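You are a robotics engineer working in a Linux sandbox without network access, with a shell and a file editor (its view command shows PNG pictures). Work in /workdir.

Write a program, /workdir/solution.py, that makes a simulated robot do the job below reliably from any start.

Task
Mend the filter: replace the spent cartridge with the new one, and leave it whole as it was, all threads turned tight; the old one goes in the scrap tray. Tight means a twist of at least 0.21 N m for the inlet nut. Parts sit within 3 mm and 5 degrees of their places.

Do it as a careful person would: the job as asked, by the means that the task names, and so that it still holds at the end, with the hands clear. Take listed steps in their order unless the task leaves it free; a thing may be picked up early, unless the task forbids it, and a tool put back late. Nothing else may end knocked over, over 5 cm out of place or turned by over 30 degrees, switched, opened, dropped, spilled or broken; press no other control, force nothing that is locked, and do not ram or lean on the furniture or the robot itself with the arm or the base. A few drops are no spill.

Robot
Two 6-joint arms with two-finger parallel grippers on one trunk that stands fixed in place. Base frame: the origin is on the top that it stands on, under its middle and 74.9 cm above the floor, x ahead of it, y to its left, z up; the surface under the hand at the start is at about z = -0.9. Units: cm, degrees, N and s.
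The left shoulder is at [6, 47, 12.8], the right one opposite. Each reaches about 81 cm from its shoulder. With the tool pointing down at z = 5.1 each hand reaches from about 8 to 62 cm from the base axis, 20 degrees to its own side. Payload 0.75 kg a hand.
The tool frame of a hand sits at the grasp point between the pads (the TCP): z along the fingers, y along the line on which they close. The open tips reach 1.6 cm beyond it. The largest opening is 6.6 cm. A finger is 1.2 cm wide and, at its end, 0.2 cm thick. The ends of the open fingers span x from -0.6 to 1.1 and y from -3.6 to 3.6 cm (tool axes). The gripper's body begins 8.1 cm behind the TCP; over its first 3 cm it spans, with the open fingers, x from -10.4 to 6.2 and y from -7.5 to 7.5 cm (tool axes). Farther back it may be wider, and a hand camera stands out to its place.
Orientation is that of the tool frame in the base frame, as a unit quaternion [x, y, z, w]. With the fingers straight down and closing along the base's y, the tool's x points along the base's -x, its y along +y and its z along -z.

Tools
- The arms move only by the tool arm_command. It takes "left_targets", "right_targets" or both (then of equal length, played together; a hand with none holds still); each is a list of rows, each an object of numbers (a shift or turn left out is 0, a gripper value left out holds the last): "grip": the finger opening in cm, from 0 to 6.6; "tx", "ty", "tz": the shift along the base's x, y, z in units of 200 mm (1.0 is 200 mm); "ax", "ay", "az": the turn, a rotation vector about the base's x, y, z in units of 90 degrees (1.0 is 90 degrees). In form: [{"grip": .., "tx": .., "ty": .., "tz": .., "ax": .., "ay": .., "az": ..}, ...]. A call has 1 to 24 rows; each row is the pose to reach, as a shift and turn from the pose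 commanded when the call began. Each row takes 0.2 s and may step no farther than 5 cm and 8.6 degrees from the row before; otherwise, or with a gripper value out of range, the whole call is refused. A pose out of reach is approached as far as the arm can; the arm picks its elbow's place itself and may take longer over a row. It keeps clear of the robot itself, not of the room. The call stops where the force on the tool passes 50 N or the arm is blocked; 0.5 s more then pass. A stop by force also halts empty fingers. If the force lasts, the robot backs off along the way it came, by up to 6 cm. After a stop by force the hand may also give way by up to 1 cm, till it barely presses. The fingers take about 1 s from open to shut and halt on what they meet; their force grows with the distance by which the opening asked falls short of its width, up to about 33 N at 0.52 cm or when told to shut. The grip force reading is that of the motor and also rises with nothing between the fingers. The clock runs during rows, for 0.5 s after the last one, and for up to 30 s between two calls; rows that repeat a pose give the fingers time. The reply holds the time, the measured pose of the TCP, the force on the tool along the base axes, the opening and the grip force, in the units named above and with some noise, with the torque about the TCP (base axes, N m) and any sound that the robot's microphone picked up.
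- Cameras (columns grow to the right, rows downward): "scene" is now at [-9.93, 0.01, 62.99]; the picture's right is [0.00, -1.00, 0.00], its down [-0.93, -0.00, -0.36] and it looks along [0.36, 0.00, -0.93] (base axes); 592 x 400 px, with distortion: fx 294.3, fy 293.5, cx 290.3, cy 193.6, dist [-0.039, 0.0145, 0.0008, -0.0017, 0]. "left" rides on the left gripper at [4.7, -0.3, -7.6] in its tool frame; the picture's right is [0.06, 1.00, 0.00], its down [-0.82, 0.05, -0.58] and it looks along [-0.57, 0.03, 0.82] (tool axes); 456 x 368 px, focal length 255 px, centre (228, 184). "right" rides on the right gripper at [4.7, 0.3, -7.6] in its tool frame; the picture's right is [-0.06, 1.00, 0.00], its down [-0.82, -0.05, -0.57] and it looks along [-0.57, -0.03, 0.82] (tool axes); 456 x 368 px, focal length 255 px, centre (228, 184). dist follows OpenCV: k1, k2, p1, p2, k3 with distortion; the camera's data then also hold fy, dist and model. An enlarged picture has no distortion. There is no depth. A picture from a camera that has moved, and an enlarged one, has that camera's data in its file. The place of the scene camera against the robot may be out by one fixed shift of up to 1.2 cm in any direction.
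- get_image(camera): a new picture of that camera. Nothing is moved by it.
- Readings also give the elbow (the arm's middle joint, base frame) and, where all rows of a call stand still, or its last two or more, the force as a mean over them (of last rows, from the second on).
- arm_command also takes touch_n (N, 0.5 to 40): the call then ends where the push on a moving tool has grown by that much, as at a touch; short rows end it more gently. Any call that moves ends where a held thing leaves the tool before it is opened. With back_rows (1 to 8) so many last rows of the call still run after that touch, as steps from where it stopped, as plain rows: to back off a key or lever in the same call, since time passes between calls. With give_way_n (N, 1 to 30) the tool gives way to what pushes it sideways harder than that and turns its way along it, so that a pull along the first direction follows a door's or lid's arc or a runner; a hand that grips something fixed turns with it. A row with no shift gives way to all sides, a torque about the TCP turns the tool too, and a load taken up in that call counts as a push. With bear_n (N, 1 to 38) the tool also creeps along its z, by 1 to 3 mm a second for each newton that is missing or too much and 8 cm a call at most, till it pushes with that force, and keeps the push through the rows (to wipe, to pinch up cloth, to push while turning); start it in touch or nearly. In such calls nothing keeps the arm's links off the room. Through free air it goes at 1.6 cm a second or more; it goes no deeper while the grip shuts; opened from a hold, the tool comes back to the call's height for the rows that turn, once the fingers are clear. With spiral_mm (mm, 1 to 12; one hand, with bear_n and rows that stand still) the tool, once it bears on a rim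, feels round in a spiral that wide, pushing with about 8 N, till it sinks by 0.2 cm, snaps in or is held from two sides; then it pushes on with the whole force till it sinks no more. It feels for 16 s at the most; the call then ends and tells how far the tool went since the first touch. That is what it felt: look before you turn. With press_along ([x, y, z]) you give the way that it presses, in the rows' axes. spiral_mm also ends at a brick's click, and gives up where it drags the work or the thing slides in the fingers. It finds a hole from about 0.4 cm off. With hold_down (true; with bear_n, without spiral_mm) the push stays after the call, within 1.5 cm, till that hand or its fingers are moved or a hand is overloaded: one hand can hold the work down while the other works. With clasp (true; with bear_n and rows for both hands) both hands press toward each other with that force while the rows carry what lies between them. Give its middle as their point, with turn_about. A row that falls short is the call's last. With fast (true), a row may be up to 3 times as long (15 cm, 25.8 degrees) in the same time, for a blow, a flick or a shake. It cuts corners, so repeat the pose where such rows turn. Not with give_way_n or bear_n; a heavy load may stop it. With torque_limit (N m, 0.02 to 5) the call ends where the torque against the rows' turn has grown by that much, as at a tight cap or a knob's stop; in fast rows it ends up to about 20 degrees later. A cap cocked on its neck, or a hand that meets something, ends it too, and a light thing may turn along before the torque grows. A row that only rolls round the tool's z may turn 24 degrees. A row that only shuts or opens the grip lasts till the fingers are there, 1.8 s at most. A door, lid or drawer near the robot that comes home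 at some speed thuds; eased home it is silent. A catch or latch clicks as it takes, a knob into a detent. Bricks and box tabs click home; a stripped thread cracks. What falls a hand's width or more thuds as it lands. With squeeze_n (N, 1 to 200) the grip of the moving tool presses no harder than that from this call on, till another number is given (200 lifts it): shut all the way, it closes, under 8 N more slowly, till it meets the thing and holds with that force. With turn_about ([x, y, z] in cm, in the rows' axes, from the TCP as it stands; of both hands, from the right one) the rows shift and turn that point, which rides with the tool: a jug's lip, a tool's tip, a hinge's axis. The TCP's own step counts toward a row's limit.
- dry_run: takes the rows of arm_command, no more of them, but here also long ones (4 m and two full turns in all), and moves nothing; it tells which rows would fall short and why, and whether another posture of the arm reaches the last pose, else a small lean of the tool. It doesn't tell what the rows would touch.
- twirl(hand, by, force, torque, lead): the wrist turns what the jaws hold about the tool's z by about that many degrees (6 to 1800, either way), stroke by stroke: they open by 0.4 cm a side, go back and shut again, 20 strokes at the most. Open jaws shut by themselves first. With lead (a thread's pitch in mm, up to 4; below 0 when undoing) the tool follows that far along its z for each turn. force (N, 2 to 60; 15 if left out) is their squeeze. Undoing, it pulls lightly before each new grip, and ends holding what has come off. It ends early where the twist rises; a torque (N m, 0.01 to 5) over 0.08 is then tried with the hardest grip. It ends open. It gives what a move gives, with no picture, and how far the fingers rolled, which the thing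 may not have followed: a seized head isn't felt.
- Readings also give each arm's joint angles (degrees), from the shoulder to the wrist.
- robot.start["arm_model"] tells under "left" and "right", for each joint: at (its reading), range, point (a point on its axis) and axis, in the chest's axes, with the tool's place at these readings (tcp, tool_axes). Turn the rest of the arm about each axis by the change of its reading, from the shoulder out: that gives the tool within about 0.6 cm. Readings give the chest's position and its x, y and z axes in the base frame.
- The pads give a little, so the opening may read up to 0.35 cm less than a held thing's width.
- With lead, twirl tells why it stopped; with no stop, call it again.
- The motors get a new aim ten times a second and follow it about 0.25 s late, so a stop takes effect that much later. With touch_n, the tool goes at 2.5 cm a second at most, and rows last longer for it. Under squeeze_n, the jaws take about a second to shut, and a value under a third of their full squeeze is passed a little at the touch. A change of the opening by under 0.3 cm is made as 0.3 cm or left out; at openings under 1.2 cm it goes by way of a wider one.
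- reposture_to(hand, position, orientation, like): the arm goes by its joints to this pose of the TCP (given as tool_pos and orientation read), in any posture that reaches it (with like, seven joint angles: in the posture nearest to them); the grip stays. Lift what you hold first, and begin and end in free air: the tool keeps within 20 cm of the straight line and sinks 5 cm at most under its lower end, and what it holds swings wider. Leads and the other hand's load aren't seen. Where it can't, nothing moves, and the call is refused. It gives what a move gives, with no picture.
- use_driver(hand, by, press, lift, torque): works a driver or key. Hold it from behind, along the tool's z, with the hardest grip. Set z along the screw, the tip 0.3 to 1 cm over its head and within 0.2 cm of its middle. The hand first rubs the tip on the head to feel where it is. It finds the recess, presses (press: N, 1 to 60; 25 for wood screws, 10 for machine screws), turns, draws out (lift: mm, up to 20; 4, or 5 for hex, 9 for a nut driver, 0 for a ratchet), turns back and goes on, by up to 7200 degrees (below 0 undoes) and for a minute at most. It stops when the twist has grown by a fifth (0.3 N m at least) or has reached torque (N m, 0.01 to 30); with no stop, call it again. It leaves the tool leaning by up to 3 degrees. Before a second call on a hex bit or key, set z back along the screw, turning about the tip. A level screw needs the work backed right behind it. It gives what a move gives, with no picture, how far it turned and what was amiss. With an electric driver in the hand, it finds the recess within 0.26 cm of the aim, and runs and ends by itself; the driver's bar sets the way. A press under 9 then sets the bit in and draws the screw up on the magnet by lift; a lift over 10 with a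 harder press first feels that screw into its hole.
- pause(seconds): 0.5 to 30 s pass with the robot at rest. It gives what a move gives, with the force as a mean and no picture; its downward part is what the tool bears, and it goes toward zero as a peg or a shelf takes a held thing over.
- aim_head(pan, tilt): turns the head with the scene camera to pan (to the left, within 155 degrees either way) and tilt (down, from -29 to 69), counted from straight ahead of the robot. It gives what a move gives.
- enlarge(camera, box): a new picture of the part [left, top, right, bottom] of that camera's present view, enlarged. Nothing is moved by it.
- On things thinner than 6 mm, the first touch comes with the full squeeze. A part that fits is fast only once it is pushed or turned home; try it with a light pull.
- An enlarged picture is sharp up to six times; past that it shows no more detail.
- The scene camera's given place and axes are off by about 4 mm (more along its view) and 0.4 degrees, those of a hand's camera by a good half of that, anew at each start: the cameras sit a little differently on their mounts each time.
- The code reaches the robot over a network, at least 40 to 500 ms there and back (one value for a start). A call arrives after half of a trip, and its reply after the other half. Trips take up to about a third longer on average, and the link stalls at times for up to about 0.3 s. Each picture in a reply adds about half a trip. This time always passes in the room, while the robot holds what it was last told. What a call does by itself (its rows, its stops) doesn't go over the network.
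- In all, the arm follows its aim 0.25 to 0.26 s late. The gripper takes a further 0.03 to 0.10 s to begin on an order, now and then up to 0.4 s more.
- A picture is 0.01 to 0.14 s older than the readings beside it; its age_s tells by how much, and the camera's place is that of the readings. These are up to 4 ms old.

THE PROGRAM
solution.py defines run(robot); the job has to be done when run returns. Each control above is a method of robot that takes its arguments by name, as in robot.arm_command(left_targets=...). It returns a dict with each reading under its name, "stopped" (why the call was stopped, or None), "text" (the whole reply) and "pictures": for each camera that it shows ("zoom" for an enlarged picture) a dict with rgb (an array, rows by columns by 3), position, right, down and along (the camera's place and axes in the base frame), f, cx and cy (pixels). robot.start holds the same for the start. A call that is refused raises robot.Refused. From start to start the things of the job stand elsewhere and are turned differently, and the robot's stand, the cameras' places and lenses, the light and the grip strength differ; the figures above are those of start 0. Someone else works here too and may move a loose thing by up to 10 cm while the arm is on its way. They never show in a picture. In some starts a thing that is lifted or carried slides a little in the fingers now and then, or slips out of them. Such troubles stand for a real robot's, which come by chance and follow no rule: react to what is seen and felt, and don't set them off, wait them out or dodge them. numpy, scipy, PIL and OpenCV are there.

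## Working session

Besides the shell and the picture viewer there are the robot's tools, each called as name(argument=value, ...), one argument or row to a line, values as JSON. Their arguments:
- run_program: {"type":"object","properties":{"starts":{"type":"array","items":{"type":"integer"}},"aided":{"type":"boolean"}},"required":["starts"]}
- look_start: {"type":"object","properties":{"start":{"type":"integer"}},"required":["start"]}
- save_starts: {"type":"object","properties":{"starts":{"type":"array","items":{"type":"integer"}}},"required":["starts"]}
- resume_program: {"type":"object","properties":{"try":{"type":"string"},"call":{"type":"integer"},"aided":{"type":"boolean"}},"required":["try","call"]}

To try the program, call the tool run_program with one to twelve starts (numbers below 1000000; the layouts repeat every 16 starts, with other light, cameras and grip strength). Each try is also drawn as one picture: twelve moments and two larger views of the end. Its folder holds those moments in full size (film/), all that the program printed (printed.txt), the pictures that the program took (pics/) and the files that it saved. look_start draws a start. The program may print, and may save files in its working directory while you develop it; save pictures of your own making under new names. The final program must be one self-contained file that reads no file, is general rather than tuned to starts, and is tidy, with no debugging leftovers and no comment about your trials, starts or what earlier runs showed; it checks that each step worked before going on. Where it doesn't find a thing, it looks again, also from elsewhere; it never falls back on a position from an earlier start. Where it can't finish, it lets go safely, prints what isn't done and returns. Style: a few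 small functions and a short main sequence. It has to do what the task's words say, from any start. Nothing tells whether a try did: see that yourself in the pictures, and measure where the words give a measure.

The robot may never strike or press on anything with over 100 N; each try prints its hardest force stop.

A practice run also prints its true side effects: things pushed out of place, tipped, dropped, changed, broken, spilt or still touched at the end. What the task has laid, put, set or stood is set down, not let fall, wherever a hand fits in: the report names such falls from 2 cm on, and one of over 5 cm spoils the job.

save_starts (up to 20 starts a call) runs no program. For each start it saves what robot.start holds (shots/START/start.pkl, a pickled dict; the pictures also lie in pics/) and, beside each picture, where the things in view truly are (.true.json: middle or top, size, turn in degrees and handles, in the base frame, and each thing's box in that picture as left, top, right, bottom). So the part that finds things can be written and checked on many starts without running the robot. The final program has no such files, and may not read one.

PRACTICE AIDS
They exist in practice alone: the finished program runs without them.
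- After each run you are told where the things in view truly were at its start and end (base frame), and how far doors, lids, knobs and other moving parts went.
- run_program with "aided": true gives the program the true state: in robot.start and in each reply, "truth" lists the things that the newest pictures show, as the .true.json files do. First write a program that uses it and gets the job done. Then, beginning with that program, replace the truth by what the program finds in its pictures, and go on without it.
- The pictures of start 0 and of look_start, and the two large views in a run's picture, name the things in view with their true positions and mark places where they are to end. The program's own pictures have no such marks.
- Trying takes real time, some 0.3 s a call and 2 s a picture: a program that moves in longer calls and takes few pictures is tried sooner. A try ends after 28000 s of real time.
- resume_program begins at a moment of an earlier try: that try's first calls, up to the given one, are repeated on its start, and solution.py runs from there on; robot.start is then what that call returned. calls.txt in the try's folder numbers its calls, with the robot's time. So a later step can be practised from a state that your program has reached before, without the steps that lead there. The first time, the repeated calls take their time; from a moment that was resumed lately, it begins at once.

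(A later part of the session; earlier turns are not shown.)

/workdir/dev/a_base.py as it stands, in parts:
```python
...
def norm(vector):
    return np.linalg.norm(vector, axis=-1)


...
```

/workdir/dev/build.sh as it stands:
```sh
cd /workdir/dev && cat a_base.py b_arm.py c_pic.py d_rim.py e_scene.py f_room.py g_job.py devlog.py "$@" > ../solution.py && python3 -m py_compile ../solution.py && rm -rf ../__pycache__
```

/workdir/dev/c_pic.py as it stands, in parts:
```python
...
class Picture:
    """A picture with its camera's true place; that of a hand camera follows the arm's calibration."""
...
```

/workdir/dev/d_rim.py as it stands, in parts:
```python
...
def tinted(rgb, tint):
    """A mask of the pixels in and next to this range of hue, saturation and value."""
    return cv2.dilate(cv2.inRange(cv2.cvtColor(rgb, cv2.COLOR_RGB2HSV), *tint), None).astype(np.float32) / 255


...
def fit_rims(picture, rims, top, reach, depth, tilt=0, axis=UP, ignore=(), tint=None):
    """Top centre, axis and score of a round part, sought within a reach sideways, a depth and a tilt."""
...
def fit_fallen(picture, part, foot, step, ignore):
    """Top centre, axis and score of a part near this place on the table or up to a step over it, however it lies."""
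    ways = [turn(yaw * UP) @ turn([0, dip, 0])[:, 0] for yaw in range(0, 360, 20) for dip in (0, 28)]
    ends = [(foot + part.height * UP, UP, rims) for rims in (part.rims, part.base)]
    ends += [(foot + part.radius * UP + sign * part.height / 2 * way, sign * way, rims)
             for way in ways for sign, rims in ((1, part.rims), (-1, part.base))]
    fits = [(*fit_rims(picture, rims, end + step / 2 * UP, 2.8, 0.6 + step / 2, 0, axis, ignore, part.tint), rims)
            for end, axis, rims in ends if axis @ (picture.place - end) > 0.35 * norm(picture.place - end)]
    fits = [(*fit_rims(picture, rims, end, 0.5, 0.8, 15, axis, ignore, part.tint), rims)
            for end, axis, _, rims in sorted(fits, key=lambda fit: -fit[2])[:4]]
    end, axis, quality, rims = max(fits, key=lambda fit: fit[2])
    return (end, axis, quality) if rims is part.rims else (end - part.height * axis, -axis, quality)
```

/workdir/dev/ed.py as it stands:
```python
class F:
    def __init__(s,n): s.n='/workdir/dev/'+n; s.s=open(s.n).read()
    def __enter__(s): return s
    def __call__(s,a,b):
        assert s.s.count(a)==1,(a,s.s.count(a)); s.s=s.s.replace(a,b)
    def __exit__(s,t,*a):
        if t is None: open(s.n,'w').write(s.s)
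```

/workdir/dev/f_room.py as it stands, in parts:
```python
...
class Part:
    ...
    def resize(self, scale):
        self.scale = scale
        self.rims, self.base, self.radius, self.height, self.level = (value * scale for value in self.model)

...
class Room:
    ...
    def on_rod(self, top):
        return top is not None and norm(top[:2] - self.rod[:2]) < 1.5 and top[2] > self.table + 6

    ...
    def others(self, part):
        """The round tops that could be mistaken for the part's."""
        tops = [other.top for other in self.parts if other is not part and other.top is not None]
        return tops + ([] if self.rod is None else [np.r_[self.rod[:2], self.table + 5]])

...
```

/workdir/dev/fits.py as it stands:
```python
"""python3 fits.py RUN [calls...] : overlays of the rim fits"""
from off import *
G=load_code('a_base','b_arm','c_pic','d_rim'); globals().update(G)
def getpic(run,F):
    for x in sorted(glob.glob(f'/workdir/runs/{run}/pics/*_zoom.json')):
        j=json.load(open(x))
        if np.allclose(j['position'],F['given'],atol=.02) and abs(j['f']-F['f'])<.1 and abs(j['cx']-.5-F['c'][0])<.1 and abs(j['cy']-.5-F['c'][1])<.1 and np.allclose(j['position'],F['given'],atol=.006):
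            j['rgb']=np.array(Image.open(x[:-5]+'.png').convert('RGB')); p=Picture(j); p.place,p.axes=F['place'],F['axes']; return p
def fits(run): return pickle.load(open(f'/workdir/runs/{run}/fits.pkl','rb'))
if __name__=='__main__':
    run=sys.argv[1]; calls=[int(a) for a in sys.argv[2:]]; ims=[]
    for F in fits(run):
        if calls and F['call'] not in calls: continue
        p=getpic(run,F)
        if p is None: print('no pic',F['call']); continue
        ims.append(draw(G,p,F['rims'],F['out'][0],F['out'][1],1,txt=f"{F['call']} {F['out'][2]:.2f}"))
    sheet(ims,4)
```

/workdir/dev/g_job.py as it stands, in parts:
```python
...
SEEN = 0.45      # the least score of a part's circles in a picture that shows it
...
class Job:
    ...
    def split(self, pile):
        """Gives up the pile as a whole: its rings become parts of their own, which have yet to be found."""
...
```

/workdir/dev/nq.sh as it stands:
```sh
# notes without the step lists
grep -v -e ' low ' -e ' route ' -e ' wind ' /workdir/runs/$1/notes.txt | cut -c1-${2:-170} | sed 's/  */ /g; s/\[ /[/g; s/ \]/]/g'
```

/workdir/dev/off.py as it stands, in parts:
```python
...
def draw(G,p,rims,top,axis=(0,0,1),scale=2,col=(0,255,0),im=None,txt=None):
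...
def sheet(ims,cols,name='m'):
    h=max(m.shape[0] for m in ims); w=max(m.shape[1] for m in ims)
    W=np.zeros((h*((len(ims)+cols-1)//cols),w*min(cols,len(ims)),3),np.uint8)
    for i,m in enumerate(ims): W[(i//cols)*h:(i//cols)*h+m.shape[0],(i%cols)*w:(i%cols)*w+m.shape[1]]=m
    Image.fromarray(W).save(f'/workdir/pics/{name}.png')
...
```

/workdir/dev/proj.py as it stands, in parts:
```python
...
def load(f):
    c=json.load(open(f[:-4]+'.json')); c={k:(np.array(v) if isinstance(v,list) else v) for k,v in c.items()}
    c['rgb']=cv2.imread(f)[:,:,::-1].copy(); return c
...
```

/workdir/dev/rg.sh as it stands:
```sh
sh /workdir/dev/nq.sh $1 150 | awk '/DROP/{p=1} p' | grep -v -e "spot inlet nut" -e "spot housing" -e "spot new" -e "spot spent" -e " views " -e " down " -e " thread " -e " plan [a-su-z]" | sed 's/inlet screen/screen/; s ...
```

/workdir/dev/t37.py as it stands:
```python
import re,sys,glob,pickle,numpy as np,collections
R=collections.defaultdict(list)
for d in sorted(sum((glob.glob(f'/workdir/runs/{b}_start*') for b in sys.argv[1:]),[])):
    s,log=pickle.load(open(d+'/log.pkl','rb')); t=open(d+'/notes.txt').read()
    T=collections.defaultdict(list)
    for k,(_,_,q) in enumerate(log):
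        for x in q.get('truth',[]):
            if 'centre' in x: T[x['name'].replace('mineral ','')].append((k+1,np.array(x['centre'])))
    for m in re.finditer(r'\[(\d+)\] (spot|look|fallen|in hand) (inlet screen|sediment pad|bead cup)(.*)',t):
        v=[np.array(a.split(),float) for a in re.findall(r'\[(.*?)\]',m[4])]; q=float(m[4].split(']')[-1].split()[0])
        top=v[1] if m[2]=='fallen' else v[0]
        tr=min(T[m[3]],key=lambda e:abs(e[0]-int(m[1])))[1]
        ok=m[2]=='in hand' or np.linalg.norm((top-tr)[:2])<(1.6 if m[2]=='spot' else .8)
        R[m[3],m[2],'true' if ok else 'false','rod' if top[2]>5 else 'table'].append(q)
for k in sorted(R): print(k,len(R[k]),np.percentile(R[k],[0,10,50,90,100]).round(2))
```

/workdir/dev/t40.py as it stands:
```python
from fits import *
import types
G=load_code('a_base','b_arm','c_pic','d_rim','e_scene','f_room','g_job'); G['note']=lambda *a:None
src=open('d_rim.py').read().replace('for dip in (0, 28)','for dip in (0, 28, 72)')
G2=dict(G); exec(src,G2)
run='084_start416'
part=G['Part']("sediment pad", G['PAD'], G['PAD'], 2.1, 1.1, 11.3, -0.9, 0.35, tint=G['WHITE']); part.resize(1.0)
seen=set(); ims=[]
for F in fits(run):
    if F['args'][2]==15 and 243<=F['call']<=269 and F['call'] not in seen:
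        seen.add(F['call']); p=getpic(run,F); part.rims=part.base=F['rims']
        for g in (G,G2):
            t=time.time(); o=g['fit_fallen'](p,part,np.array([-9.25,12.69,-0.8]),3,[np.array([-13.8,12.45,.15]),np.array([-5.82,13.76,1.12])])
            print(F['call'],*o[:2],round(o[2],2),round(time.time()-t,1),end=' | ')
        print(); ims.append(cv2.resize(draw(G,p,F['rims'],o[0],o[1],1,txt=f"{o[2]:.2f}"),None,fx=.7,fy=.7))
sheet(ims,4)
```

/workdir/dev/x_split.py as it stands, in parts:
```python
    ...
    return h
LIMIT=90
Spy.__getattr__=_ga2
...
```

View /workdir/pics/m.png

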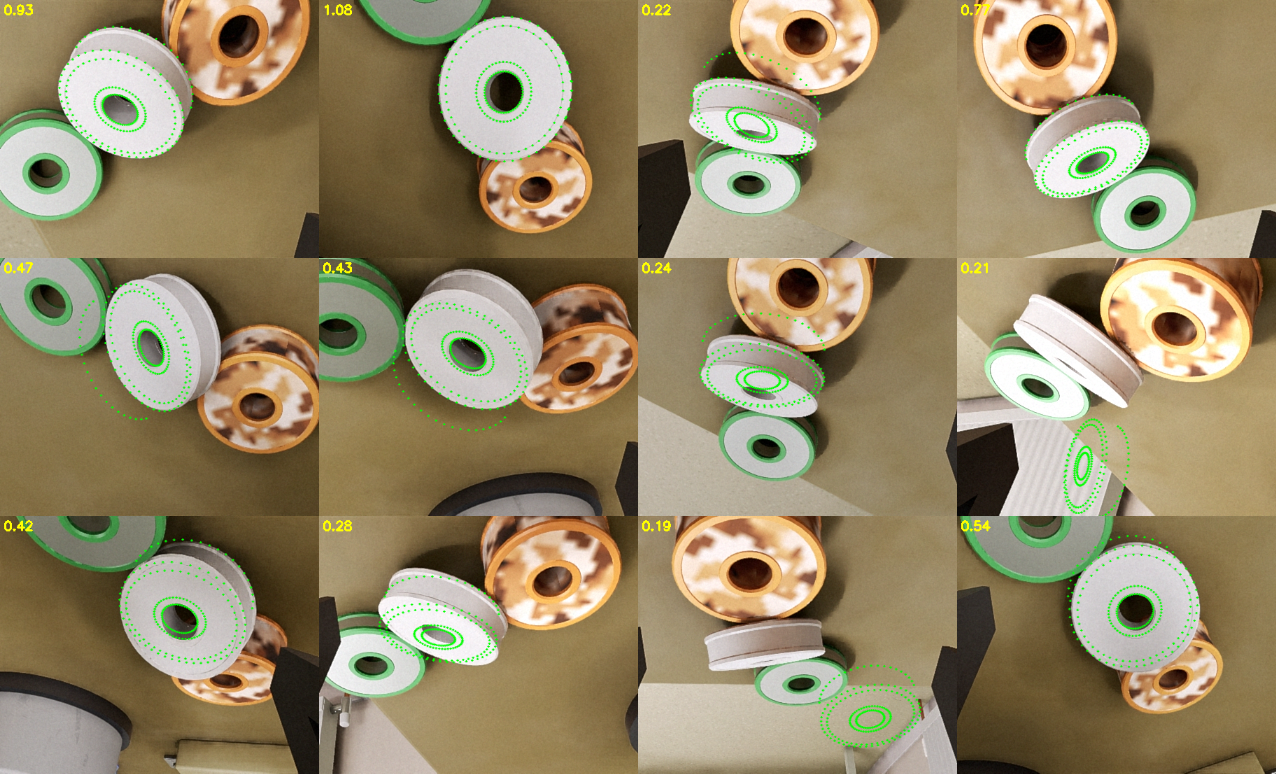

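```bash
cd /workdir/dev && sed -i 's/(0, 28, 72)/(0, 28, 58)/' t40.py && python3 t40.py | cut -d'|' -f2
```

```text
 243 [-10.21  13.71   1.1 ] [-0.49 -0.07  0.87] 0.93 6.8 
 245 [-10.21  13.82   1.34] [-0.48 -0.07  0.87] 1.08 7.7 
 248 [-10.21  13.88   0.82] [-0.25  0.21  0.95] 0.22 6.8 
 250 [-10.34  13.83   1.  ] [-0.49 -0.09  0.86] 0.77 7.0 
 253 [-10.15  13.67   1.12] [-0.49 -0.07  0.87] 0.83 7.3 
 255 [-10.05  13.66   0.98] [-0.02  1.   -0.01] 0.43 7.8 
 257 [-8.87 15.25  3.88] [ 0.86  0.51 -0.03] 0.12 8.0 
 259 [-14.23   9.02   1.66] [-0.31  0.91  0.27] 0.21 8.4 
 262 [-9.79 13.58  0.77] [-0.22 -0.06  0.97] 0.42 7.7 
 264 [-10.69  12.87   0.42] [-0.25 -0.13  0.96] 0.28 7.1 
 266 [-13.02  15.91   2.54] [ 0.51 -0.03  0.86] 0.16 7.8 
 269 [-10.18  13.78   1.26] [-0.48 -0.08  0.87] 0.7 6.9 
```

```bash
cd /workdir/dev && sed -i 's/for dip in (0, 28)/for dip in (0, 28, 58)/' d_rim.py && sed -i 's/^LIMIT=90/LIMIT=55/' x_split.py && sh build.sh x_offset.py
```

```text
(no output)
```

run_program(
  starts=[416,417,418,420,421,422,423,424,425,426],
  aided=true,
)

```text
start 416: the program ran to its end; ended at 1278 s after 694 calls; force stops 0; side effects: none; picture: runs/085_start416/film.png
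truly, at the start (base frame, cm): new cartridge middle [9.6, -3.0, 0.9], turned 155.0 degrees; filter housing middle [9.9, 11.0, 7.5], turned -100.0 degrees; inlet nut middle [9.9, 11.0, 13.3], turned -94.0 degrees; scrap top [1.1, -23.0, -0.5], turned -100.0 degrees
truly, at the end (base frame, cm): inlet screen middle [9.9, 11.0, 10.9], turned -42.0 degrees; filter housing middle [10.0, 11.1, 7.5], turned -100.0 degrees; inlet nut middle [10.5, 26.1, 0.3], turned 145.0 degrees; spent cartridge middle [1.3, -22.8, 1.3], turned -40.0 degrees; scrap top [1.1, -23.0, -0.5], turned -100.0 degrees
shift 2 by 2.9; Stopped, as HOUSING DONE. Not done: inlet nut fitted to the filter.

start 417: the program ran to its end; ended at 1453 s after 812 calls; force stops 0; side effects: none; picture: runs/085_start417/film.png
truly, at the start (base frame, cm): new cartridge middle [8.6, -9.6, 1.2], turned -152.0 degrees; filter housing middle [17.4, 9.0, 7.8], turned -94.0 degrees; inlet nut middle [17.4, 9.0, 13.7], turned 126.0 degrees; scrap top [12.0, -25.8, -0.2], turned -94.0 degrees; leaflet middle [44.8, 6.5, 13.4], turned -114.0 degrees; scrap tray middle [12.0, -25.8, 1.1], turned -94.0 degrees
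truly, at the end (base frame, cm): filter housing middle [17.3, 8.9, 7.8], turned -95.0 degrees; inlet nut middle [4.1, 17.9, 0.6], turned 12.0 degrees; spent cartridge middle [11.8, -25.8, 1.6], turned -137.0 degrees; scrap top [12.1, -25.6, -0.2], turned -94.0 degrees; scrap tray middle [12.1, -25.6, 1.1], turned -94.0 degrees
high; shift 1 by 1.0; Stopped, as HOUSING DONE. Not done: inlet nut fitted to the filter.

start 418: the program ran to its end; ended at 1369 s after 771 calls; force stops 0; side effects: none; picture: runs/085_start418/film.png
truly, at the start (base frame, cm): new cartridge middle [9.3, -7.4, 1.3], turned -179.0 degrees; filter housing middle [12.4, 10.3, 8.2], turned -90.0 degrees; inlet nut middle [12.4, 10.3, 14.2], turned -90.0 degrees; scrap top [9.2, -24.6, -0.2], turned -90.0 degrees; leaflet middle [33.6, 14.0, 13.4], turned -75.0 degrees; scrap tray middle [9.2, -24.6, 1.2], turned -90.0 degrees
truly, at the end (base frame, cm): filter housing middle [12.4, 10.2, 8.3], turned -108.0 degrees; inlet nut middle [-0.1, 20.1, 0.7], turned -27.0 degrees; spent cartridge middle [9.1, -24.3, 1.7], turned -150.0 degrees; scrap top [9.3, -24.4, -0.2], turned -90.0 degrees; leaflet middle [33.6, 14.0, 13.4], turned -75.0 degrees; scrap tray middle [9.3, -24.4, 1.2], turned -90.0 degrees
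shift 1 by 1.5; Stopped, as HOUSING DONE. Not done: inlet nut fitted to the filter.

start 420: the program ran to its end; ended at 922 s after 407 calls; force stops 0; side effects: none; picture: runs/085_start420/film.png
truly, at the start (base frame, cm): new cartridge middle [8.3, -9.4, 1.8], turned 59.0 degrees; filter housing middle [10.7, 9.0, 8.7], turned -96.0 degrees; inlet nut middle [10.7, 9.0, 14.9], turned -139.0 degrees; scrap top [4.3, -25.5, 0.4], turned -96.0 degrees; leaflet middle [35.3, -0.8, 13.3], turned -84.0 degrees; scrap tray middle [4.3, -25.5, 1.8], turned -96.0 degrees
truly, at the end (base frame, cm): outlet screen middle [10.7, 9.0, 4.5], turned -96.0 degrees; new cartridge middle [8.3, -9.4, 1.8], turned 59.0 degrees; mineral bead cup middle [10.7, 9.0, 9.6], turned -96.0 degrees; sediment pad middle [-2.4, 28.0, 0.5], turned -128.0 degrees; inlet screen middle [27.8, 33.6, 0.4], turned -46.0 degrees; filter housing middle [11.7, 25.5, 4.6], turned -93.0 degrees; inlet nut middle [-2.6, 17.9, 1.2], turned -3.0 degrees; spent cartridge middle [10.7, 9.0, 6.8], turned -96.0 degrees; scrap top [4.3, -25.5, 0.4], turned -96.0 degrees; scrap tray middle [4.3, -25.5, 1.8], turned -96.0 degrees
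high; shift 1 by 1.5; Stopped, as the bead cup is nowhere to be seen. Not done: pile of rings set aside; spent cartridge put in the scrap tray; new cartridge fitted to the filter; pile of rings fitted to the filter; housing fitted to the filter; inlet nut fitted to the filter.

start 421: the program ran to its end; ended at 1450 s after 814 calls; force stops 0; side effects: none; picture: runs/085_start421/film.png
truly, at the start (base frame, cm): new cartridge middle [27.8, 7.3, 0.9], turned -83.0 degrees; filter housing middle [19.8, 11.9, 7.6], turned -93.0 degrees; inlet nut middle [19.8, 11.9, 13.7], turned 64.0 degrees; scrap top [15.2, -22.9, -0.6], turned -93.0 degrees; leaflet middle [43.9, -2.3, 11.5], turned -89.0 degrees; scrap tray middle [15.2, -22.9, 0.7], turned -93.0 degrees
truly, at the end (base frame, cm): new cartridge middle [19.8, 11.9, 5.8], turned -106.0 degrees; filter housing middle [19.8, 11.9, 7.6], turned -93.0 degrees; inlet nut middle [4.7, 17.9, 0.3], turned -111.0 degrees; spent cartridge middle [14.3, -22.7, 1.3], turned -143.0 degrees; scrap top [15.2, -22.9, -0.6], turned -93.0 degrees; scrap tray middle [15.2, -22.9, 0.7], turned -93.0 degrees
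high; shift 1 by 1.2; Stopped, as HOUSING DONE. Not done: inlet nut fitted to the filter.

start 422: the program ran to its end; ended at 1445 s after 640 calls; force stops 0; side effects: none; picture: runs/085_start422/film.png
truly, at the start (base frame, cm): new cartridge middle [12.8, -8.5, 1.2], turned -123.0 degrees; filter housing middle [12.6, 12.6, 8.2], turned -100.0 degrees; inlet nut middle [12.6, 12.6, 14.5], turned -37.0 degrees; scrap top [3.7, -21.4, -0.3], turned -100.0 degrees; leaflet middle [39.3, 14.1, 12.4], turned -118.0 degrees
truly, at the end (base frame, cm): outlet screen middle [12.6, 12.6, 3.9], turned -100.0 degrees; new cartridge middle [12.6, 12.6, 6.3], turned -104.0 degrees; mineral bead cup middle [-1.1, 18.7, 0.3], turned -107.0 degrees; sediment pad middle [12.6, 12.7, 8.8], turned -69.0 degrees; inlet screen middle [27.1, 36.2, -0.2], turned -6.0 degrees; filter housing middle [7.2, 28.0, 4.0], turned -106.0 degrees; inlet nut middle [19.2, 27.9, 0.6], turned -159.0 degrees; spent cartridge middle [3.4, -20.7, 1.6], turned -118.0 degrees; scrap top [3.7, -21.4, -0.3], turned -100.0 degrees; leaflet middle [39.3, 14.1, 12.4], turned -118.0 degrees
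shift 2 by 1.6; Stopped, as the bead cup is nowhere to be seen. Not done: pile of rings fitted to the filter; housing fitted to the filter; inlet nut fitted to the filter.

start 423: the program ran to its end; ended at 1547 s after 784 calls; force stops 0; side effects: none; picture: runs/085_start423/film.png
truly, at the start (base frame, cm): new cartridge middle [23.7, 7.1, 1.7], turned -136.0 degrees; filter housing middle [13.4, 8.3, 8.6], turned -78.0 degrees; inlet nut middle [13.4, 8.3, 14.6], turned 46.0 degrees; scrap top [22.2, -12.8, 0.3], turned -163.0 degrees; leaflet middle [45.1, 18.4, 13.7], turned -73.0 degrees; scrap tray middle [22.2, -12.8, 1.5], turned -163.0 degrees
truly, at the end (base frame, cm): filter housing middle [13.4, 8.4, 8.6], turned -79.0 degrees; inlet nut middle [17.9, 23.6, 1.2], turned 160.0 degrees; spent cartridge middle [21.9, -12.1, 2.1], turned -95.0 degrees; scrap top [22.2, -12.8, 0.3], turned -163.0 degrees; leaflet middle [45.1, 18.4, 13.7], turned -73.0 degrees; scrap tray middle [22.2, -12.8, 1.5], turned -163.0 degrees
high; shift 1 by 2.5; Stopped, as HOUSING DONE. Not done: inlet nut fitted to the filter.

start 424: the program ran to its end; ended at 1376 s after 812 calls; force stops 0; side effects: none; picture: runs/085_start424/film.png
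truly, at the start (base frame, cm): new cartridge middle [17.5, 6.9, 1.8], turned -60.0 degrees; filter housing middle [13.8, -11.4, 8.8], turned 100.0 degrees; inlet nut middle [13.8, -11.4, 14.8], turned 40.0 degrees; scrap top [10.4, 23.6, 0.4], turned 100.0 degrees; scrap tray middle [10.4, 23.6, 1.7], turned 100.0 degrees
truly, at the end (base frame, cm): inlet screen middle [13.8, -11.4, 12.4], turned 11.0 degrees; filter housing middle [13.7, -11.3, 8.8], turned 100.0 degrees; inlet nut middle [3.1, -23.5, 1.2], turned -160.0 degrees; spent cartridge middle [10.5, 22.9, 2.2], turned 60.0 degrees; scrap top [10.4, 23.3, 0.4], turned 101.0 degrees; scrap tray middle [10.4, 23.3, 1.7], turned 101.0 degrees
shift 1 by 2.5; Stopped, as HOUSING DONE. Not done: inlet nut fitted to the filter.

start 425: the program ran to its end; ended at 1789 s after 967 calls; force stops 0; side effects: none; picture: runs/085_start425/film.png
truly, at the start (base frame, cm): new cartridge middle [5.6, -9.0, 0.9], turned -131.0 degrees; filter housing middle [8.6, 4.4, 7.5], turned -93.0 degrees; inlet nut middle [8.6, 4.4, 13.3], turned 14.0 degrees; scrap top [1.7, -23.3, -0.5], turned -102.0 degrees; leaflet middle [24.5, -1.5, 11.6], turned -100.0 degrees; scrap tray middle [1.7, -23.3, 0.7], turned -102.0 degrees
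truly, at the end (base frame, cm): filter housing middle [8.6, 4.4, 7.5], turned -118.0 degrees; inlet nut middle [2.3, 19.8, 0.3], turned 129.0 degrees; spent cartridge middle [1.5, -22.3, 1.3], turned -34.0 degrees; scrap top [1.7, -23.3, -0.5], turned -102.0 degrees
high; shift 1 by 2.6; Stopped, as HOUSING DONE. Not done: inlet nut fitted to the filter.

start 426: the program ran to its end; ended at 1628 s after 908 calls; force stops 0; side effects: none; picture: runs/085_start426/film.png
truly, at the start (base frame, cm): new cartridge middle [11.0, 4.1, 1.1], turned 127.0 degrees; filter housing middle [20.3, 10.6, 7.7], turned -96.0 degrees; inlet nut middle [20.3, 10.6, 13.4], turned 51.0 degrees; scrap top [7.6, -17.1, -0.2], turned 76.0 degrees; leaflet middle [39.9, -4.1, 12.5], turned -98.0 degrees; scrap tray middle [7.6, -17.1, 1.1], turned 76.0 degrees
truly, at the end (base frame, cm): filter housing middle [20.3, 10.5, 7.7], turned -94.0 degrees; inlet nut middle [8.5, 21.6, 0.5], turned 113.0 degrees; spent cartridge middle [8.3, -17.2, 1.5], turned -117.0 degrees; scrap top [7.6, -17.1, -0.2], turned 76.0 degrees
high; shift 1 by 2.5; Stopped, as HOUSING DONE. Not done: inlet nut fitted to the filter.
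```

```bash
cd /workdir && echo 420; sh dev/rg.sh 085_start420 | cut -c1-110 | grep "spot cup" | awk '$NF>0.1' | tail -14; echo 422; sh dev/rg.sh 085_start422 | cut -c1-120 | awk '!/spot|fallen/ || $NF>0.3' | grep -v -e " view " -e "spot screen" -e cartridge | head -70; python3 dev/t37.py 083 084 085
```

```text
420
[243] spot cup 4 [11.45 9.18 9.88] 0.30
[285] spot cup 4 [11.45 9.18 9.89] 0.29
[304] spot cup 4 [11.45 9.18 9.9] 0.29
[309] spot cup 4 [11.45 9.18 9.88] 0.30
[374] spot cup 4 [11.48 9.19 9.83] 0.30
[379] spot cup 4 [11.18 9.8 10.] 0.38
[384] spot cup 4 [11.06 8.67 9.66] 0.41
[394] spot cup 4 [11.66 8.46 10.27] 0.20
422
[189] DROP shift 2 1.62 5.41
[196] look pile [-0.89 16.82 3.46] [1.21 -1.02 0.08] 1.47
[202] spot pile 1.20 [-0.87 17. 3.3] 1.53
[229] calibrate right [0.53 -0.08 -0.25 -3.66 -0.04 -0.02 -0.11 -0.11 -0.1 0.01 -0.05 -0.03 13.38 12.25 8.29 1.06] 
 [1.61 0.93 0.52 0.63 1.27 1.36 0.67 0.8 0.23 1.01 0.83 0.59]
[268] spot pile 1.20 [-0.87 17. 3.29] 1.53
[338] spot pile 1.20 [-0.86 17.01 3.27] 1.52
[341] look pile [-0.9 16.81 3.4] [-0.01 -0.01 -0.07] 1.59
[348] grasp pile [0.07 -0.01 -0.14 -0.02 -0.01 -0.02] 4.07 4.46
[350] in hand pile [-0.04 0.12 -0.12] [0.63 -0.42 0.] 1.34 4.07
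[353] in hand pile [0.03 -0.03 0.] [0.2 0.17 0.] 1.27 4.07
[389] look pile [13.27 12.49 10.29] [-0.13 -0.03 -1.54] 0.93
[389] MISSED the pile lacks a ring
[399] look pile [13.28 12.5 10.27] [-0.12 -0.02 -1.56] 0.92
[399] MISSED the pile lacks a ring
[426] look screen [13.29 12.48 10.28] [-0.04 -0.06 -2.25] 1.04
[432] grasp screen [0.12 0.01 -0.06 0.17 0.04 0.08] 4.28 4.46
[434] in hand screen [-0.02 0.04 -0.12] [0.16 0.4 0.] 1.18 4.28
[437] in hand screen [0.01 0.03 0.03] [-0.23 -0.33 -0.] 1.48 4.28
[448] look screen [28.01 36. 0.22] [0.01 -0.01 0.01] 1.74
[474] fallen pad [-0.18 17.71 1.8] [0.7 19.48 2.45] [-0.09 -0.04 0.99] 0.47
[480] fallen pad [-0.18 17.71 1.8] [-0.24 18.85 1.4] [0.59 0.8 -0.07] 0.38
[485] fallen pad [-0.18 17.71 1.8] [-0.52 18.79 1.] [0.03 -0. 1.] 1.15
[491] fallen pad [-0.18 17.71 1.8] [-1.24 18.27 1.13] [-0.88 -0.41 -0.25] 0.37
[495] fallen pad [-0.18 17.71 1.8] [0.51 18.76 0.07] [0.1 0.15 0.98] 0.32
[498] fallen pad [-0.18 17.71 1.8] [-0.35 18.69 1.23] [0.62 0.77 0.17] 0.38
[507] spot pad 11 [0.09 19.79 -2.09] 0.32
[640] cpu 299.77
('bead cup', 'fallen', 'false', 'rod') 1 [0.01 0.01 0.01 0.01 0.01]
('bead cup', 'fallen', 'false', 'table') 306 [0.   0.   0.   0.06 1.46]
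('bead cup', 'fallen', 'true', 'table') 52 [0.04 0.29 1.33 1.49 1.54]
('bead cup', 'in hand', 'true', 'table') 60 [0.36 1.06 1.35 1.44 1.5 ]
('bead cup', 'look', 'false', 'rod') 2 [0.86 0.87 0.9  0.92 0.93]
('bead cup', 'look', 'false', 'table') 5 [0.   0.09 1.51 1.58 1.59]
('bead cup', 'look', 'true', 'rod') 26 [0.56 0.78 0.88 0.94 0.97]
('bead cup', 'look', 'true', 'table') 29 [0.25 1.04 1.54 1.62 1.69]
('bead cup', 'spot', 'false', 'rod') 74 [0.   0.   0.   0.07 0.56]
('bead cup', 'spot', 'false', 'table') 269 [0.   0.   0.01 0.06 0.27]
('bead cup', 'spot', 'true', 'rod') 97 [0.   0.11 0.31 0.48 0.94]
('bead cup', 'spot', 'true', 'table') 147 [0.   0.75 1.4  1.54 1.57]
('inlet screen', 'fallen', 'false', 'table') 103 [0.   0.   0.   1.42 1.78]
('inlet screen', 'fallen', 'true', 'table') 123 [0.2  1.09 1.61 1.75 1.83]
('inlet screen', 'in hand', 'true', 'table') 46 [1.18 1.42 1.49 1.57 1.6 ]
('inlet screen', 'look', 'false', 'rod') 1 [1.17 1.17 1.17 1.17 1.17]
('inlet screen', 'look', 'false', 'table') 4 [0.   0.52 1.76 1.78 1.78]
('inlet screen', 'look', 'true', 'rod') 16 [1.04 1.21 1.28 1.31 1.36]
('inlet screen', 'look', 'true', 'table') 30 [1.36 1.57 1.73 1.81 1.85]
('inlet screen', 'spot', 'false', 'rod') 37 [ 0. -0.  0.  0.  0.]
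('inlet screen', 'spot', 'false', 'table') 35 [0.   0.   0.   0.1  0.19]
('inlet screen', 'spot', 'true', 'rod') 2 [0.47 0.47 0.48 0.49 0.49]
('inlet screen', 'spot', 'true', 'table') 304 [0.43 0.69 1.67 1.78 1.83]
('sediment pad', 'fallen', 'false', 'table') 83 [0.   0.05 0.43 1.14 1.27]
('sediment pad', 'fallen', 'true', 'table') 122 [0.21 0.71 1.09 1.2  1.27]
('sediment pad', 'in hand', 'true', 'table') 59 [0.96 1.   1.09 1.14 1.2 ]
('sediment pad', 'look', 'false', 'rod') 3 [0.77 0.78 0.82 0.84 0.85]
('sediment pad', 'look', 'false', 'table') 4 [0.55 0.76 1.27 1.29 1.29]
('sediment pad', 'look', 'true', 'rod') 14 [0.67 0.78 0.84 0.88 0.93]
('sediment pad', 'look', 'true', 'table') 23 [1.04 1.18 1.25 1.32 1.33]
('sediment pad', 'spot', 'false', 'rod') 49 [0.   0.   0.06 0.16 0.21]
('sediment pad', 'spot', 'false', 'table') 90 [0.   0.04 0.11 0.74 0.88]
('sediment pad', 'spot', 'true', 'rod') 15 [0.14 0.18 0.73 0.8  0.84]
('sediment pad', 'spot', 'true', 'table') 263 [0.07 0.62 1.12 1.2  1.22]
```

```bash
cd /workdir/dev && cat > t41.py <<'E'
from fits import *
ims=[]
for run,calls in (('085_start420',(243,379,384)),('085_start422',(457,458,459,466,467,485))):
    for c in calls:
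        L=[F for F in fits(run) if F['call']==c]
        if not L: continue
        F=max(L,key=lambda F:F['out'][2]); p=getpic(run,F)
        q=fit_rims(p,F['rims'],F['top'],*F['args'],F['axis'])
        print(run,c,F['args'],F['tint'],F['out'],q)
        ims.append(draw(G,p,F['rims'],F['out'][0],F['out'][1],1,txt=f"{c} {F['out'][2]:.2f}"))
        m=tinted(p.rgb,F['tint']); ims.append((p.rgb*(0.25+0.75*m[...,None])).astype(np.uint8))
sheet([cv2.resize(m,None,fx=.55,fy=.55,interpolation=cv2.INTER_AREA) for m in ims],6)
E
python3 t41.py
```

```text
085_start420 243 (4, np.float64(2.603108930451775), 0) [(10, 0.45, 140), (55, 1, 255)] (array([11.45,  9.18,  9.88]), array([0., 0., 1.]), np.float64(0.29839667821426996)) (array([11.44,  9.18,  9.91]), array([0., 0., 1.]), np.float64(0.9239422365136875))
085_start420 379 (4, np.float64(2.635053804490382), 0) [(10, 0.45, 140), (55, 1, 255)] (array([11.18,  9.8 , 10.  ]), array([0., 0., 1.]), np.float64(0.3799776275611874)) (array([11.14,  9.8 , 10.07]), array([0., 0., 1.]), np.float64(0.9127803393611906))
085_start420 384 (4, np.float64(2.7011036340789074), 0) [(10, 0.45, 140), (55, 1, 255)] (array([11.06,  8.67,  9.66]), array([0., 0., 1.]), np.float64(0.40746826105087014)) (array([11.07,  8.67,  9.66]), array([0., 0., 1.]), np.float64(0.9703967910933918))
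085_start422 457 (11, np.float64(3.063163331014184), 0) [(0, 0, 155), (360, 0.25, 255)] (array([23.47,  1.29,  2.56]), array([0., 0., 1.]), np.float64(0.1622797352983646)) (array([16.58, 14.34,  2.66]), array([0., 0., 1.]), np.float64(0.5081998060604899))
085_start422 458 (4, np.float64(2.618364725707923), 0) [(0, 0, 155), (360, 0.25, 255)] (array([13.4 , 12.7 ,  9.23]), array([0., 0., 1.]), np.float64(0.18083413784091718)) (array([13.57, 12.73,  9.66]), array([0., 0., 1.]), np.float64(1.0260641904090608))
085_start422 459 (1.2, np.float64(2.694715899504977), 0) [(10, 0.45, 140), (55, 1, 255)] (array([13.64, 11.55, 11.91]), array([0., 0., 1.]), np.float64(0.00828440049739437)) (array([13.44, 12.66,  9.94]), array([0., 0., 1.]), np.float64(1.1161802940878198))
085_start422 466 (4, np.float64(2.618364725707923), 0) [(0, 0, 155), (360, 0.25, 255)] (array([13.4 , 12.7 ,  9.23]), array([0., 0., 1.]), np.float64(0.17966902969829943)) (array([13.57, 12.73,  9.66]), array([0., 0., 1.]), np.float64(1.0260641904090608))
085_start422 485 (0.5, 0.8, 15) [(0, 0, 155), (360, 0.25, 255)] (array([-0.52, 18.79,  1.  ]), array([ 0.03, -0.  ,  1.  ]), np.float64(1.152338035416811)) (array([-0.52, 18.79,  1.01]), array([ 0.03, -0.  ,  1.  ]), np.float64(1.1523133272671942))
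```

View /workdir/pics/m.png

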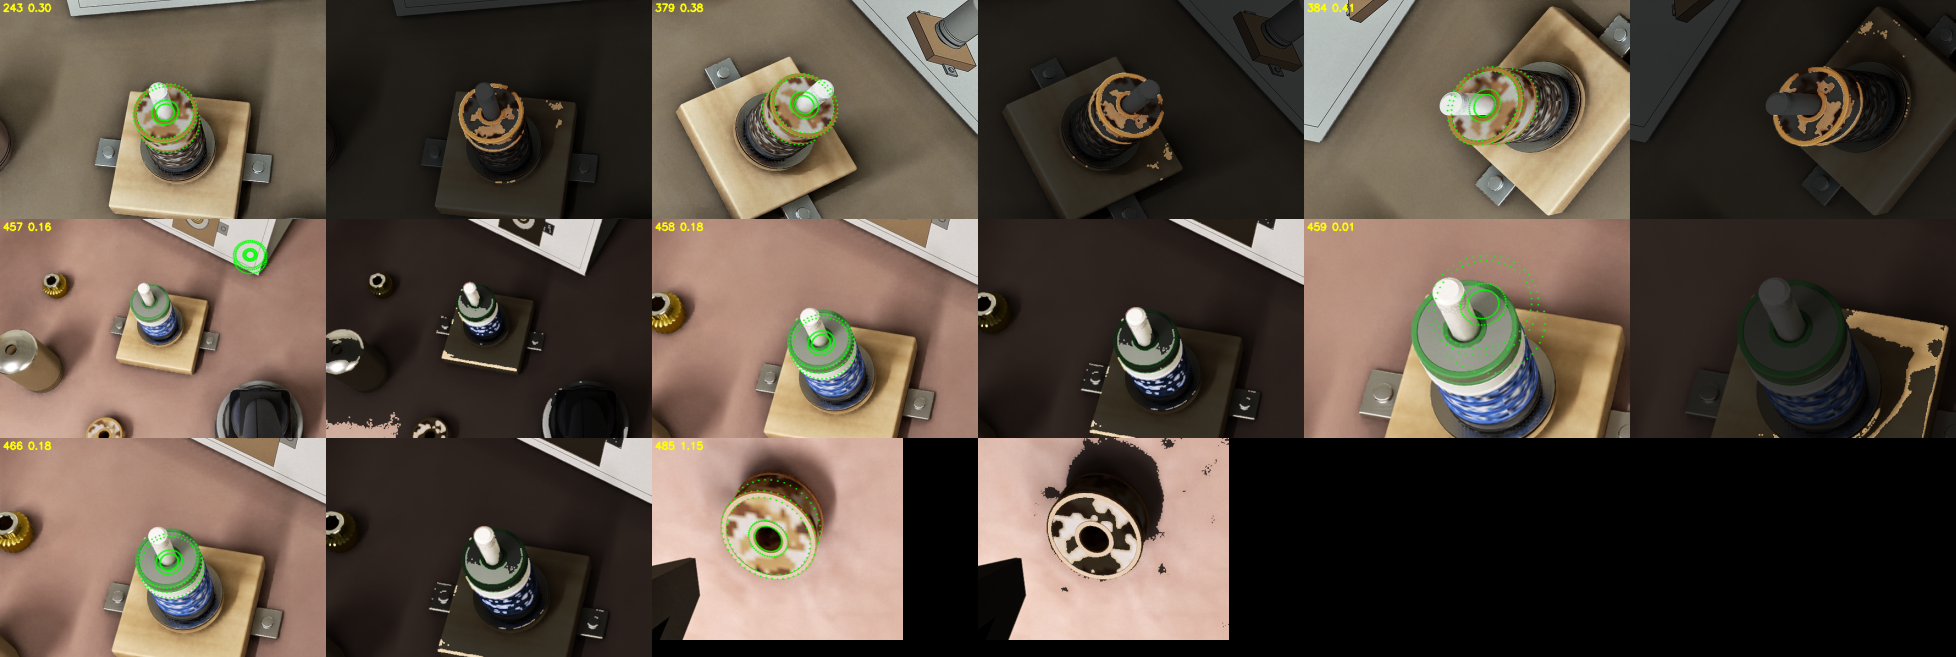

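```bash
cd /workdir/dev && sed -n '/def spot/,/def locate_tray/p' keep4/g_job.py; sed -n '/def others/,/def around/p' keep4/f_room.py; grep -h "spot \(spent cartridge\|new cartridge\|pile of rings\|housing\) 1.20" ../runs/0[6-8]*/notes.txt | tr -d '[]' | awk '{z=$(NF-4); if (z>6.5 && $3!="housing") print $3,z,$NF}' | sort | awk '{a[$1]=a[$1]" "$3} END{for(k in a) print k,a[k]}'
```

```text
    def spot(self, picture, part, height, least=STANDS):
        """The part's top as this picture's camera sees it: where it was, near there, or where its colour is."""
        room, guesses = self.room, []
        if part.top is not None:
            guesses += [(part.top, 1.2), (np.r_[part.top[:2], height], 11)]
        if part.colour:
            pixels = peaks(cv2.GaussianBlur(part.colour(picture.rgb), (0, 0), 4), 3)
            guesses += [(guess, 2.5) for guess in picture.points(pixels, height)] if len(pixels) else []
        for guess, reach in guesses:
            zoom = picture.enlarge(self.robot, guess[None], reach + 3.5)
            alike = [top for top in room.others(part) if not (room.on_rod(top) and room.on_rod(guess))]
            top, _, quality = fit_rims(zoom, part.rims, guess, reach, 0.045 * norm(guess - zoom.place), ignore=alike)
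            note("spot", part.name, reach, top, top - guess, quality)
            if guess is part.top and room.on_rod(guess) and quality > least:
                return top
            apart = not self.worker or room.distance(picture.level(top, height), [part, "tray"]) > -0.5
            if apart and quality > STANDS:
                return top
        return None

    def locate(self, picture, part, least=STANDS):
        """Updates the part's place if the picture shows it elsewhere; tells whether it shows it at all."""
        height = self.room.table + part.height
        top = self.spot(picture, part, height, least)
        if top is None:
            return False
        if self.room.on_rod(top):
            part.top = np.r_[self.room.rod[:2], max(top[2], part.seat[2])]
        elif part.top is None or norm(picture.level(top, part.top[2]) - part.top) > 0.9:
            part.top = picture.level(top, height)
            note("LOCATED", part.name, part.top)
        return True

    def locate_tray(self, picture):
    def others(self, part):
        """The round tops that could be mistaken for the part's."""
        tops = [other.top for other in self.parts if other is not part and other.top is not None]
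        return tops + ([] if self.rod is None else [np.r_[self.rod[:2], self.table + 5]])

    def around(self, top):
spent  0.23 0.24 0.28 0.47 0.38 0.27 0.47 0.27 0.28 0.26 0.43 0.27 0.44 0.46 0.38 0.26 0.34 0.27 0.24 0.23 0.27 0.24 0.27 0.33 0.46 0.23 0.27 0.34 0.65 0.48 0.54 0.23 0.24 0.44 0.57 0.47 0.27 0.27 0.52 0.18 0.31 0.35 0.30 0.31 0.23 0.57 0.19 0.19 0.17 0.19
new  0.14 0.11 0.13
pile  0.53 0.54 1.43
```

```bash
cd /workdir/dev && cat > t42.py <<'E'
from fits import *
from multiprocessing import Pool
def cands(run,F):
    for x in sorted(glob.glob(f'/workdir/runs/{run}/pics/*_zoom.json')):
        j=json.load(open(x))
        if abs(j['f']-F['f'])<.1 and abs(j['cx']-.5-F['c'][0])<.1 and abs(j['cy']-.5-F['c'][1])<.1 and np.allclose(j['position'],F['given'],atol=.006):
            yield x,j
def work(run):
    out=[]
    try: FF=fits(run); s,log=pickle.load(open(f'/workdir/runs/{run}/log.pkl','rb'))
    except Exception: return out
    T={}
    for k,(_,_,q) in enumerate(log):
        for x in q.get('truth',[]):
            if 'centre' in x: T.setdefault(x['name'],[]).append((k+1,np.array(x['centre'])))
    if 'inlet nut' not in T: return out
    rod=T['inlet nut'][0][1]; n=0
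    for F in FF:
        if F['args'][2]==0 and F['args'][1]>2 and F['top'][2]>6.5 and abs(F['rims'][0,0]-2.15)<.15:
            C=list(cands(run,F))
            if not C: continue
            x,j=min(C,key=lambda c:abs(int(os.path.basename(c[0]).split('_')[0])-F['call']*1.08))
            j['rgb']=np.array(Image.open(x[:-5]+'.png').convert('RGB')); p=Picture(j); p.place,p.axes=F['place'],F['axes']
            top,_,q=fit_rims(p,F['rims'],F['top'],*F['args'],tint=F.get('tint'))
            now={nm:min(L,key=lambda e:abs(e[0]-F['call'])) for nm,L in T.items()}
            on=[(v[1][2],nm) for nm,v in now.items() if abs(v[0]-F['call'])<12 and norm((v[1]-rod)[:2])<1]
            kind=str(F.get('tint') and F['tint'][0][0])+' %.1f'%(F['rims'][-1,1]/F['rims'][0,0]*2.1)
            out.append((kind,max(on)[1] if on else '-',q,(top-F['top'])[2],F['out'][2])); n+=1
            if n>14: break
    return out
if __name__=='__main__':
    runs=[os.path.basename(d) for d in sorted(glob.glob('/workdir/runs/0[5-8]*_start*')) if os.path.isdir(d+'/pics')]
    R={}
    for o in Pool(4).map(work,runs):
        for e in o: R.setdefault(e[:2],[]).append(e[2:])
    for k in sorted(R): print(k,len(R[k]),*np.percentile(R[k],[0,10,50,90,100],axis=0).T)
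E
timeout 560 python3 t42.py
```

```text
('0 -1.1', 'inlet screen') 2 [0.19 0.2  0.23 0.25 0.26] [-2.37 -2.37 -2.36 -2.35 -2.34] [0.14 0.14 0.14 0.14 0.14]
('0 -1.1', 'mineral bead cup') 6 [0.13 0.17 0.21 0.23 0.24] [-2.4  -2.37 -2.01 -1.18 -1.05] [0.07 0.07 0.09 0.11 0.12]
('0 -1.1', 'new cartridge') 5 [0.17 0.19 0.21 0.22 0.23] [-2.34 -2.1   0.2   0.22  0.23] [0.1  0.13 0.21 0.21 0.21]
('0 -1.1', 'sediment pad') 12 [0.64 0.73 0.73 0.83 0.84] [-2.34 -1.86 -0.42 -0.37 -0.37] [0.18 0.22 0.73 0.83 0.84]
('0 -1.1', 'spent cartridge') 16 [0.12 0.13 0.15 0.16 0.16] [-2.37 -2.36 -2.36 -1.56 -0.07] [0.05 0.06 0.06 0.07 0.07]
('10 -1.9', 'inlet screen') 2 [0.03 0.03 0.06 0.08 0.08] [-1.5  -1.11  0.46  2.03  2.43] [0.01 0.02 0.04 0.06 0.07]
('10 -1.9', 'mineral bead cup') 83 [0.69 0.7  0.8  0.96 1.07] [-1.78 -0.85 -0.59 -0.29 -0.1 ] [0.27 0.29 0.33 0.55 0.94]
('10 -1.9', 'new cartridge') 24 [0.   0.   0.   0.06 0.07] [0.   0.   0.   0.58 0.62] [0.   0.   0.   0.06 0.07]
('10 -1.9', 'outlet screen') 1 [0. 0. 0. 0. 0.] [0. 0. 0. 0. 0.] [0. 0. 0. 0. 0.]
('10 -1.9', 'sediment pad') 14 [0.02 0.09 0.11 0.14 0.14] [-2.38 -2.38 -1.19  1.51  2.39] [0.01 0.08 0.11 0.14 0.14]
('10 -1.9', 'spent cartridge') 8 [0.   0.   0.   0.01 0.03] [-1.18 -1.18 -0.76  1.53  2.42] [0.   0.   0.   0.01 0.04]
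('90 -3.9', 'mineral bead cup') 4 [0. 0. 0. 0. 0.] [0. 0. 0. 0. 0.] [0. 0. 0. 0. 0.]
('90 -3.9', 'new cartridge') 1 [0. 0. 0. 0. 0.] [0. 0. 0. 0. 0.] [0. 0. 0. 0. 0.]
('90 0.0', 'inlet screen') 2 [1.   1.   1.01 1.03 1.03] [-2.3  -2.26 -2.09 -1.93 -1.89] [0.47 0.48 0.48 0.49 0.49]
('90 0.0', 'mineral bead cup') 9 [ 0. -0.  0.  0.  0.] [0. 0. 0. 0. 0.] [0. 0. 0. 0. 0.]
('90 0.0', 'new cartridge') 5 [ 0.  0.  0. -0.  0.] [0. 0. 0. 0. 0.] [ 0.  0.  0. -0.  0.]
('90 0.0', 'sediment pad') 1 [0. 0. 0. 0. 0.] [0. 0. 0. 0. 0.] [0. 0. 0. 0. 0.]
('90 0.0', 'spent cartridge') 4 [ 0.  0. -0. -0.  0.] [0. 0. 0. 0. 0.] [ 0.  0. -0. -0.  0.]
('None -1.9', 'inlet screen') 1 [1.29 1.29 1.29 1.29 1.29] [0.95 0.95 0.95 0.95 0.95] [0.84 0.84 0.84 0.84 0.84]
('None -1.9', 'mineral bead cup') 29 [0.8  0.99 1.04 1.12 1.13] [-1.56 -0.94 -0.61 -0.2  -0.07] [0.34 0.37 0.47 0.65 0.75]
('None -3.5', 'mineral bead cup') 7 [0.62 0.66 0.86 1.02 1.06] [-0.16 -0.01  0.24  2.32  2.61] [0.62 0.66 0.86 1.02 1.06]
('None -3.5', 'outlet screen') 2 [0.43 0.45 0.51 0.57 0.58] [-2.48 -2.18 -0.97  0.25  0.55] [0.13 0.13 0.13 0.14 0.14]
('None -3.5', 'spent cartridge') 439 [0.32 0.49 0.62 0.85 1.01] [-1.68 -0.39 -0.02  0.41  1.23] [0.23 0.44 0.6  0.8  1.01]
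('None -3.6', 'mineral bead cup') 1 [0.73 0.73 0.73 0.73 0.73] [-0.24 -0.24 -0.24 -0.24 -0.24] [0.73 0.73 0.73 0.73 0.73]
('None -3.6', 'outlet screen') 2 [0.37 0.4  0.56 0.71 0.75] [-2.78 -2.26 -0.16  1.95  2.47] [0.11 0.18 0.43 0.69 0.75]
('None -3.6', 'spent cartridge') 290 [0.34 0.49 0.62 0.83 0.98] [-1.35 -0.37 -0.02  0.42  1.18] [0.17 0.46 0.6  0.78 0.98]
('None -3.9', 'inlet nut') 1 [1.45 1.45 1.45 1.45 1.45] [-0.34 -0.34 -0.34 -0.34 -0.34] [1.43 1.43 1.43 1.43 1.43]
('None -3.9', 'inlet screen') 3 [0.63 0.63 0.63 1.07 1.18] [-0.43  0.11  2.29  2.29  2.29] [0.53 0.53 0.54 0.83 0.9 ]
```

```bash
cd /workdir/dev && sed -e "s/F\['args'\]\[1\]>2 and/F['args'][0]==1.2 and F['args'][1]!=0.8 and F['rims'][-1,1]<-3.3 and/" -e "s/kind=str(F.get('tint') and F\['tint'\]\[0\]\[0\])+/kind=('scene' if F['args'][1]>2 else 'hand')+/" -e "s/%.1f'%/%.0f'%/" -e "s/0\[5-8\]/0[3-8]/" t42.py > t43.py && echo "    print([(k,np.array(R[k]).round(2).tolist()) for k in R if k[1]=='outlet screen'])" >> t43.py && timeout 560 python3 t43.py
```

```text
('hand -4', 'spent cartridge') 9 [0.61 0.68 0.83 0.89 0.91] [-0.02  0.    0.06  0.08  0.1 ] [0.18 0.19 0.23 0.51 0.57]
('scene -4', 'inlet nut') 1 [1.45 1.45 1.45 1.45 1.45] [-0.34 -0.34 -0.34 -0.34 -0.34] [1.43 1.43 1.43 1.43 1.43]
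('scene -4', 'inlet screen') 7 [0.63 0.63 1.25 1.34 1.34] [-0.85 -0.6  -0.36  2.29  2.29] [0.53 0.54 0.72 0.94 1.  ]
('scene -4', 'outlet screen') 3 [0.37 0.38 0.43 0.55 0.58] [-2.48 -1.88  0.55  2.09  2.47] [0.11 0.12 0.13 0.14 0.14]
('scene -4', 'spent cartridge') 46 [0.74 0.78 0.85 0.91 0.95] [-1.   -0.87 -0.44 -0.09  0.03] [0.17 0.23 0.28 0.47 0.65]
[(('scene -4', 'outlet screen'), [[0.37, 2.47, 0.11], [0.58, -2.48, 0.14], [0.43, 0.55, 0.13]])]
```

```bash
cd /workdir/dev && python3 - <<'E'
from ed import F
with F('g_job.py') as r:
    r('''            alike = [top for top in room.others(part) if not (room.on_rod(top) and room.on_rod(guess))]
            depth = 0.045 * norm(guess - zoom.place)
''','''            threaded = self.worker and room.on_rod(guess)
            alike, depth = [] if threaded else room.others(part), 0.045 * norm(guess - zoom.place)
''')
    r('''            if guess is part.top and room.on_rod(guess) and quality > least:
                return top
            if part.tint and room.on_rod(top) and quality > SEEN:
                return top
''','''            if threaded and room.on_rod(top) and quality > (SEEN if part.tint else least):
                return top
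''')
E
sh build.sh x_offset.py
```

```text
(no output)
```

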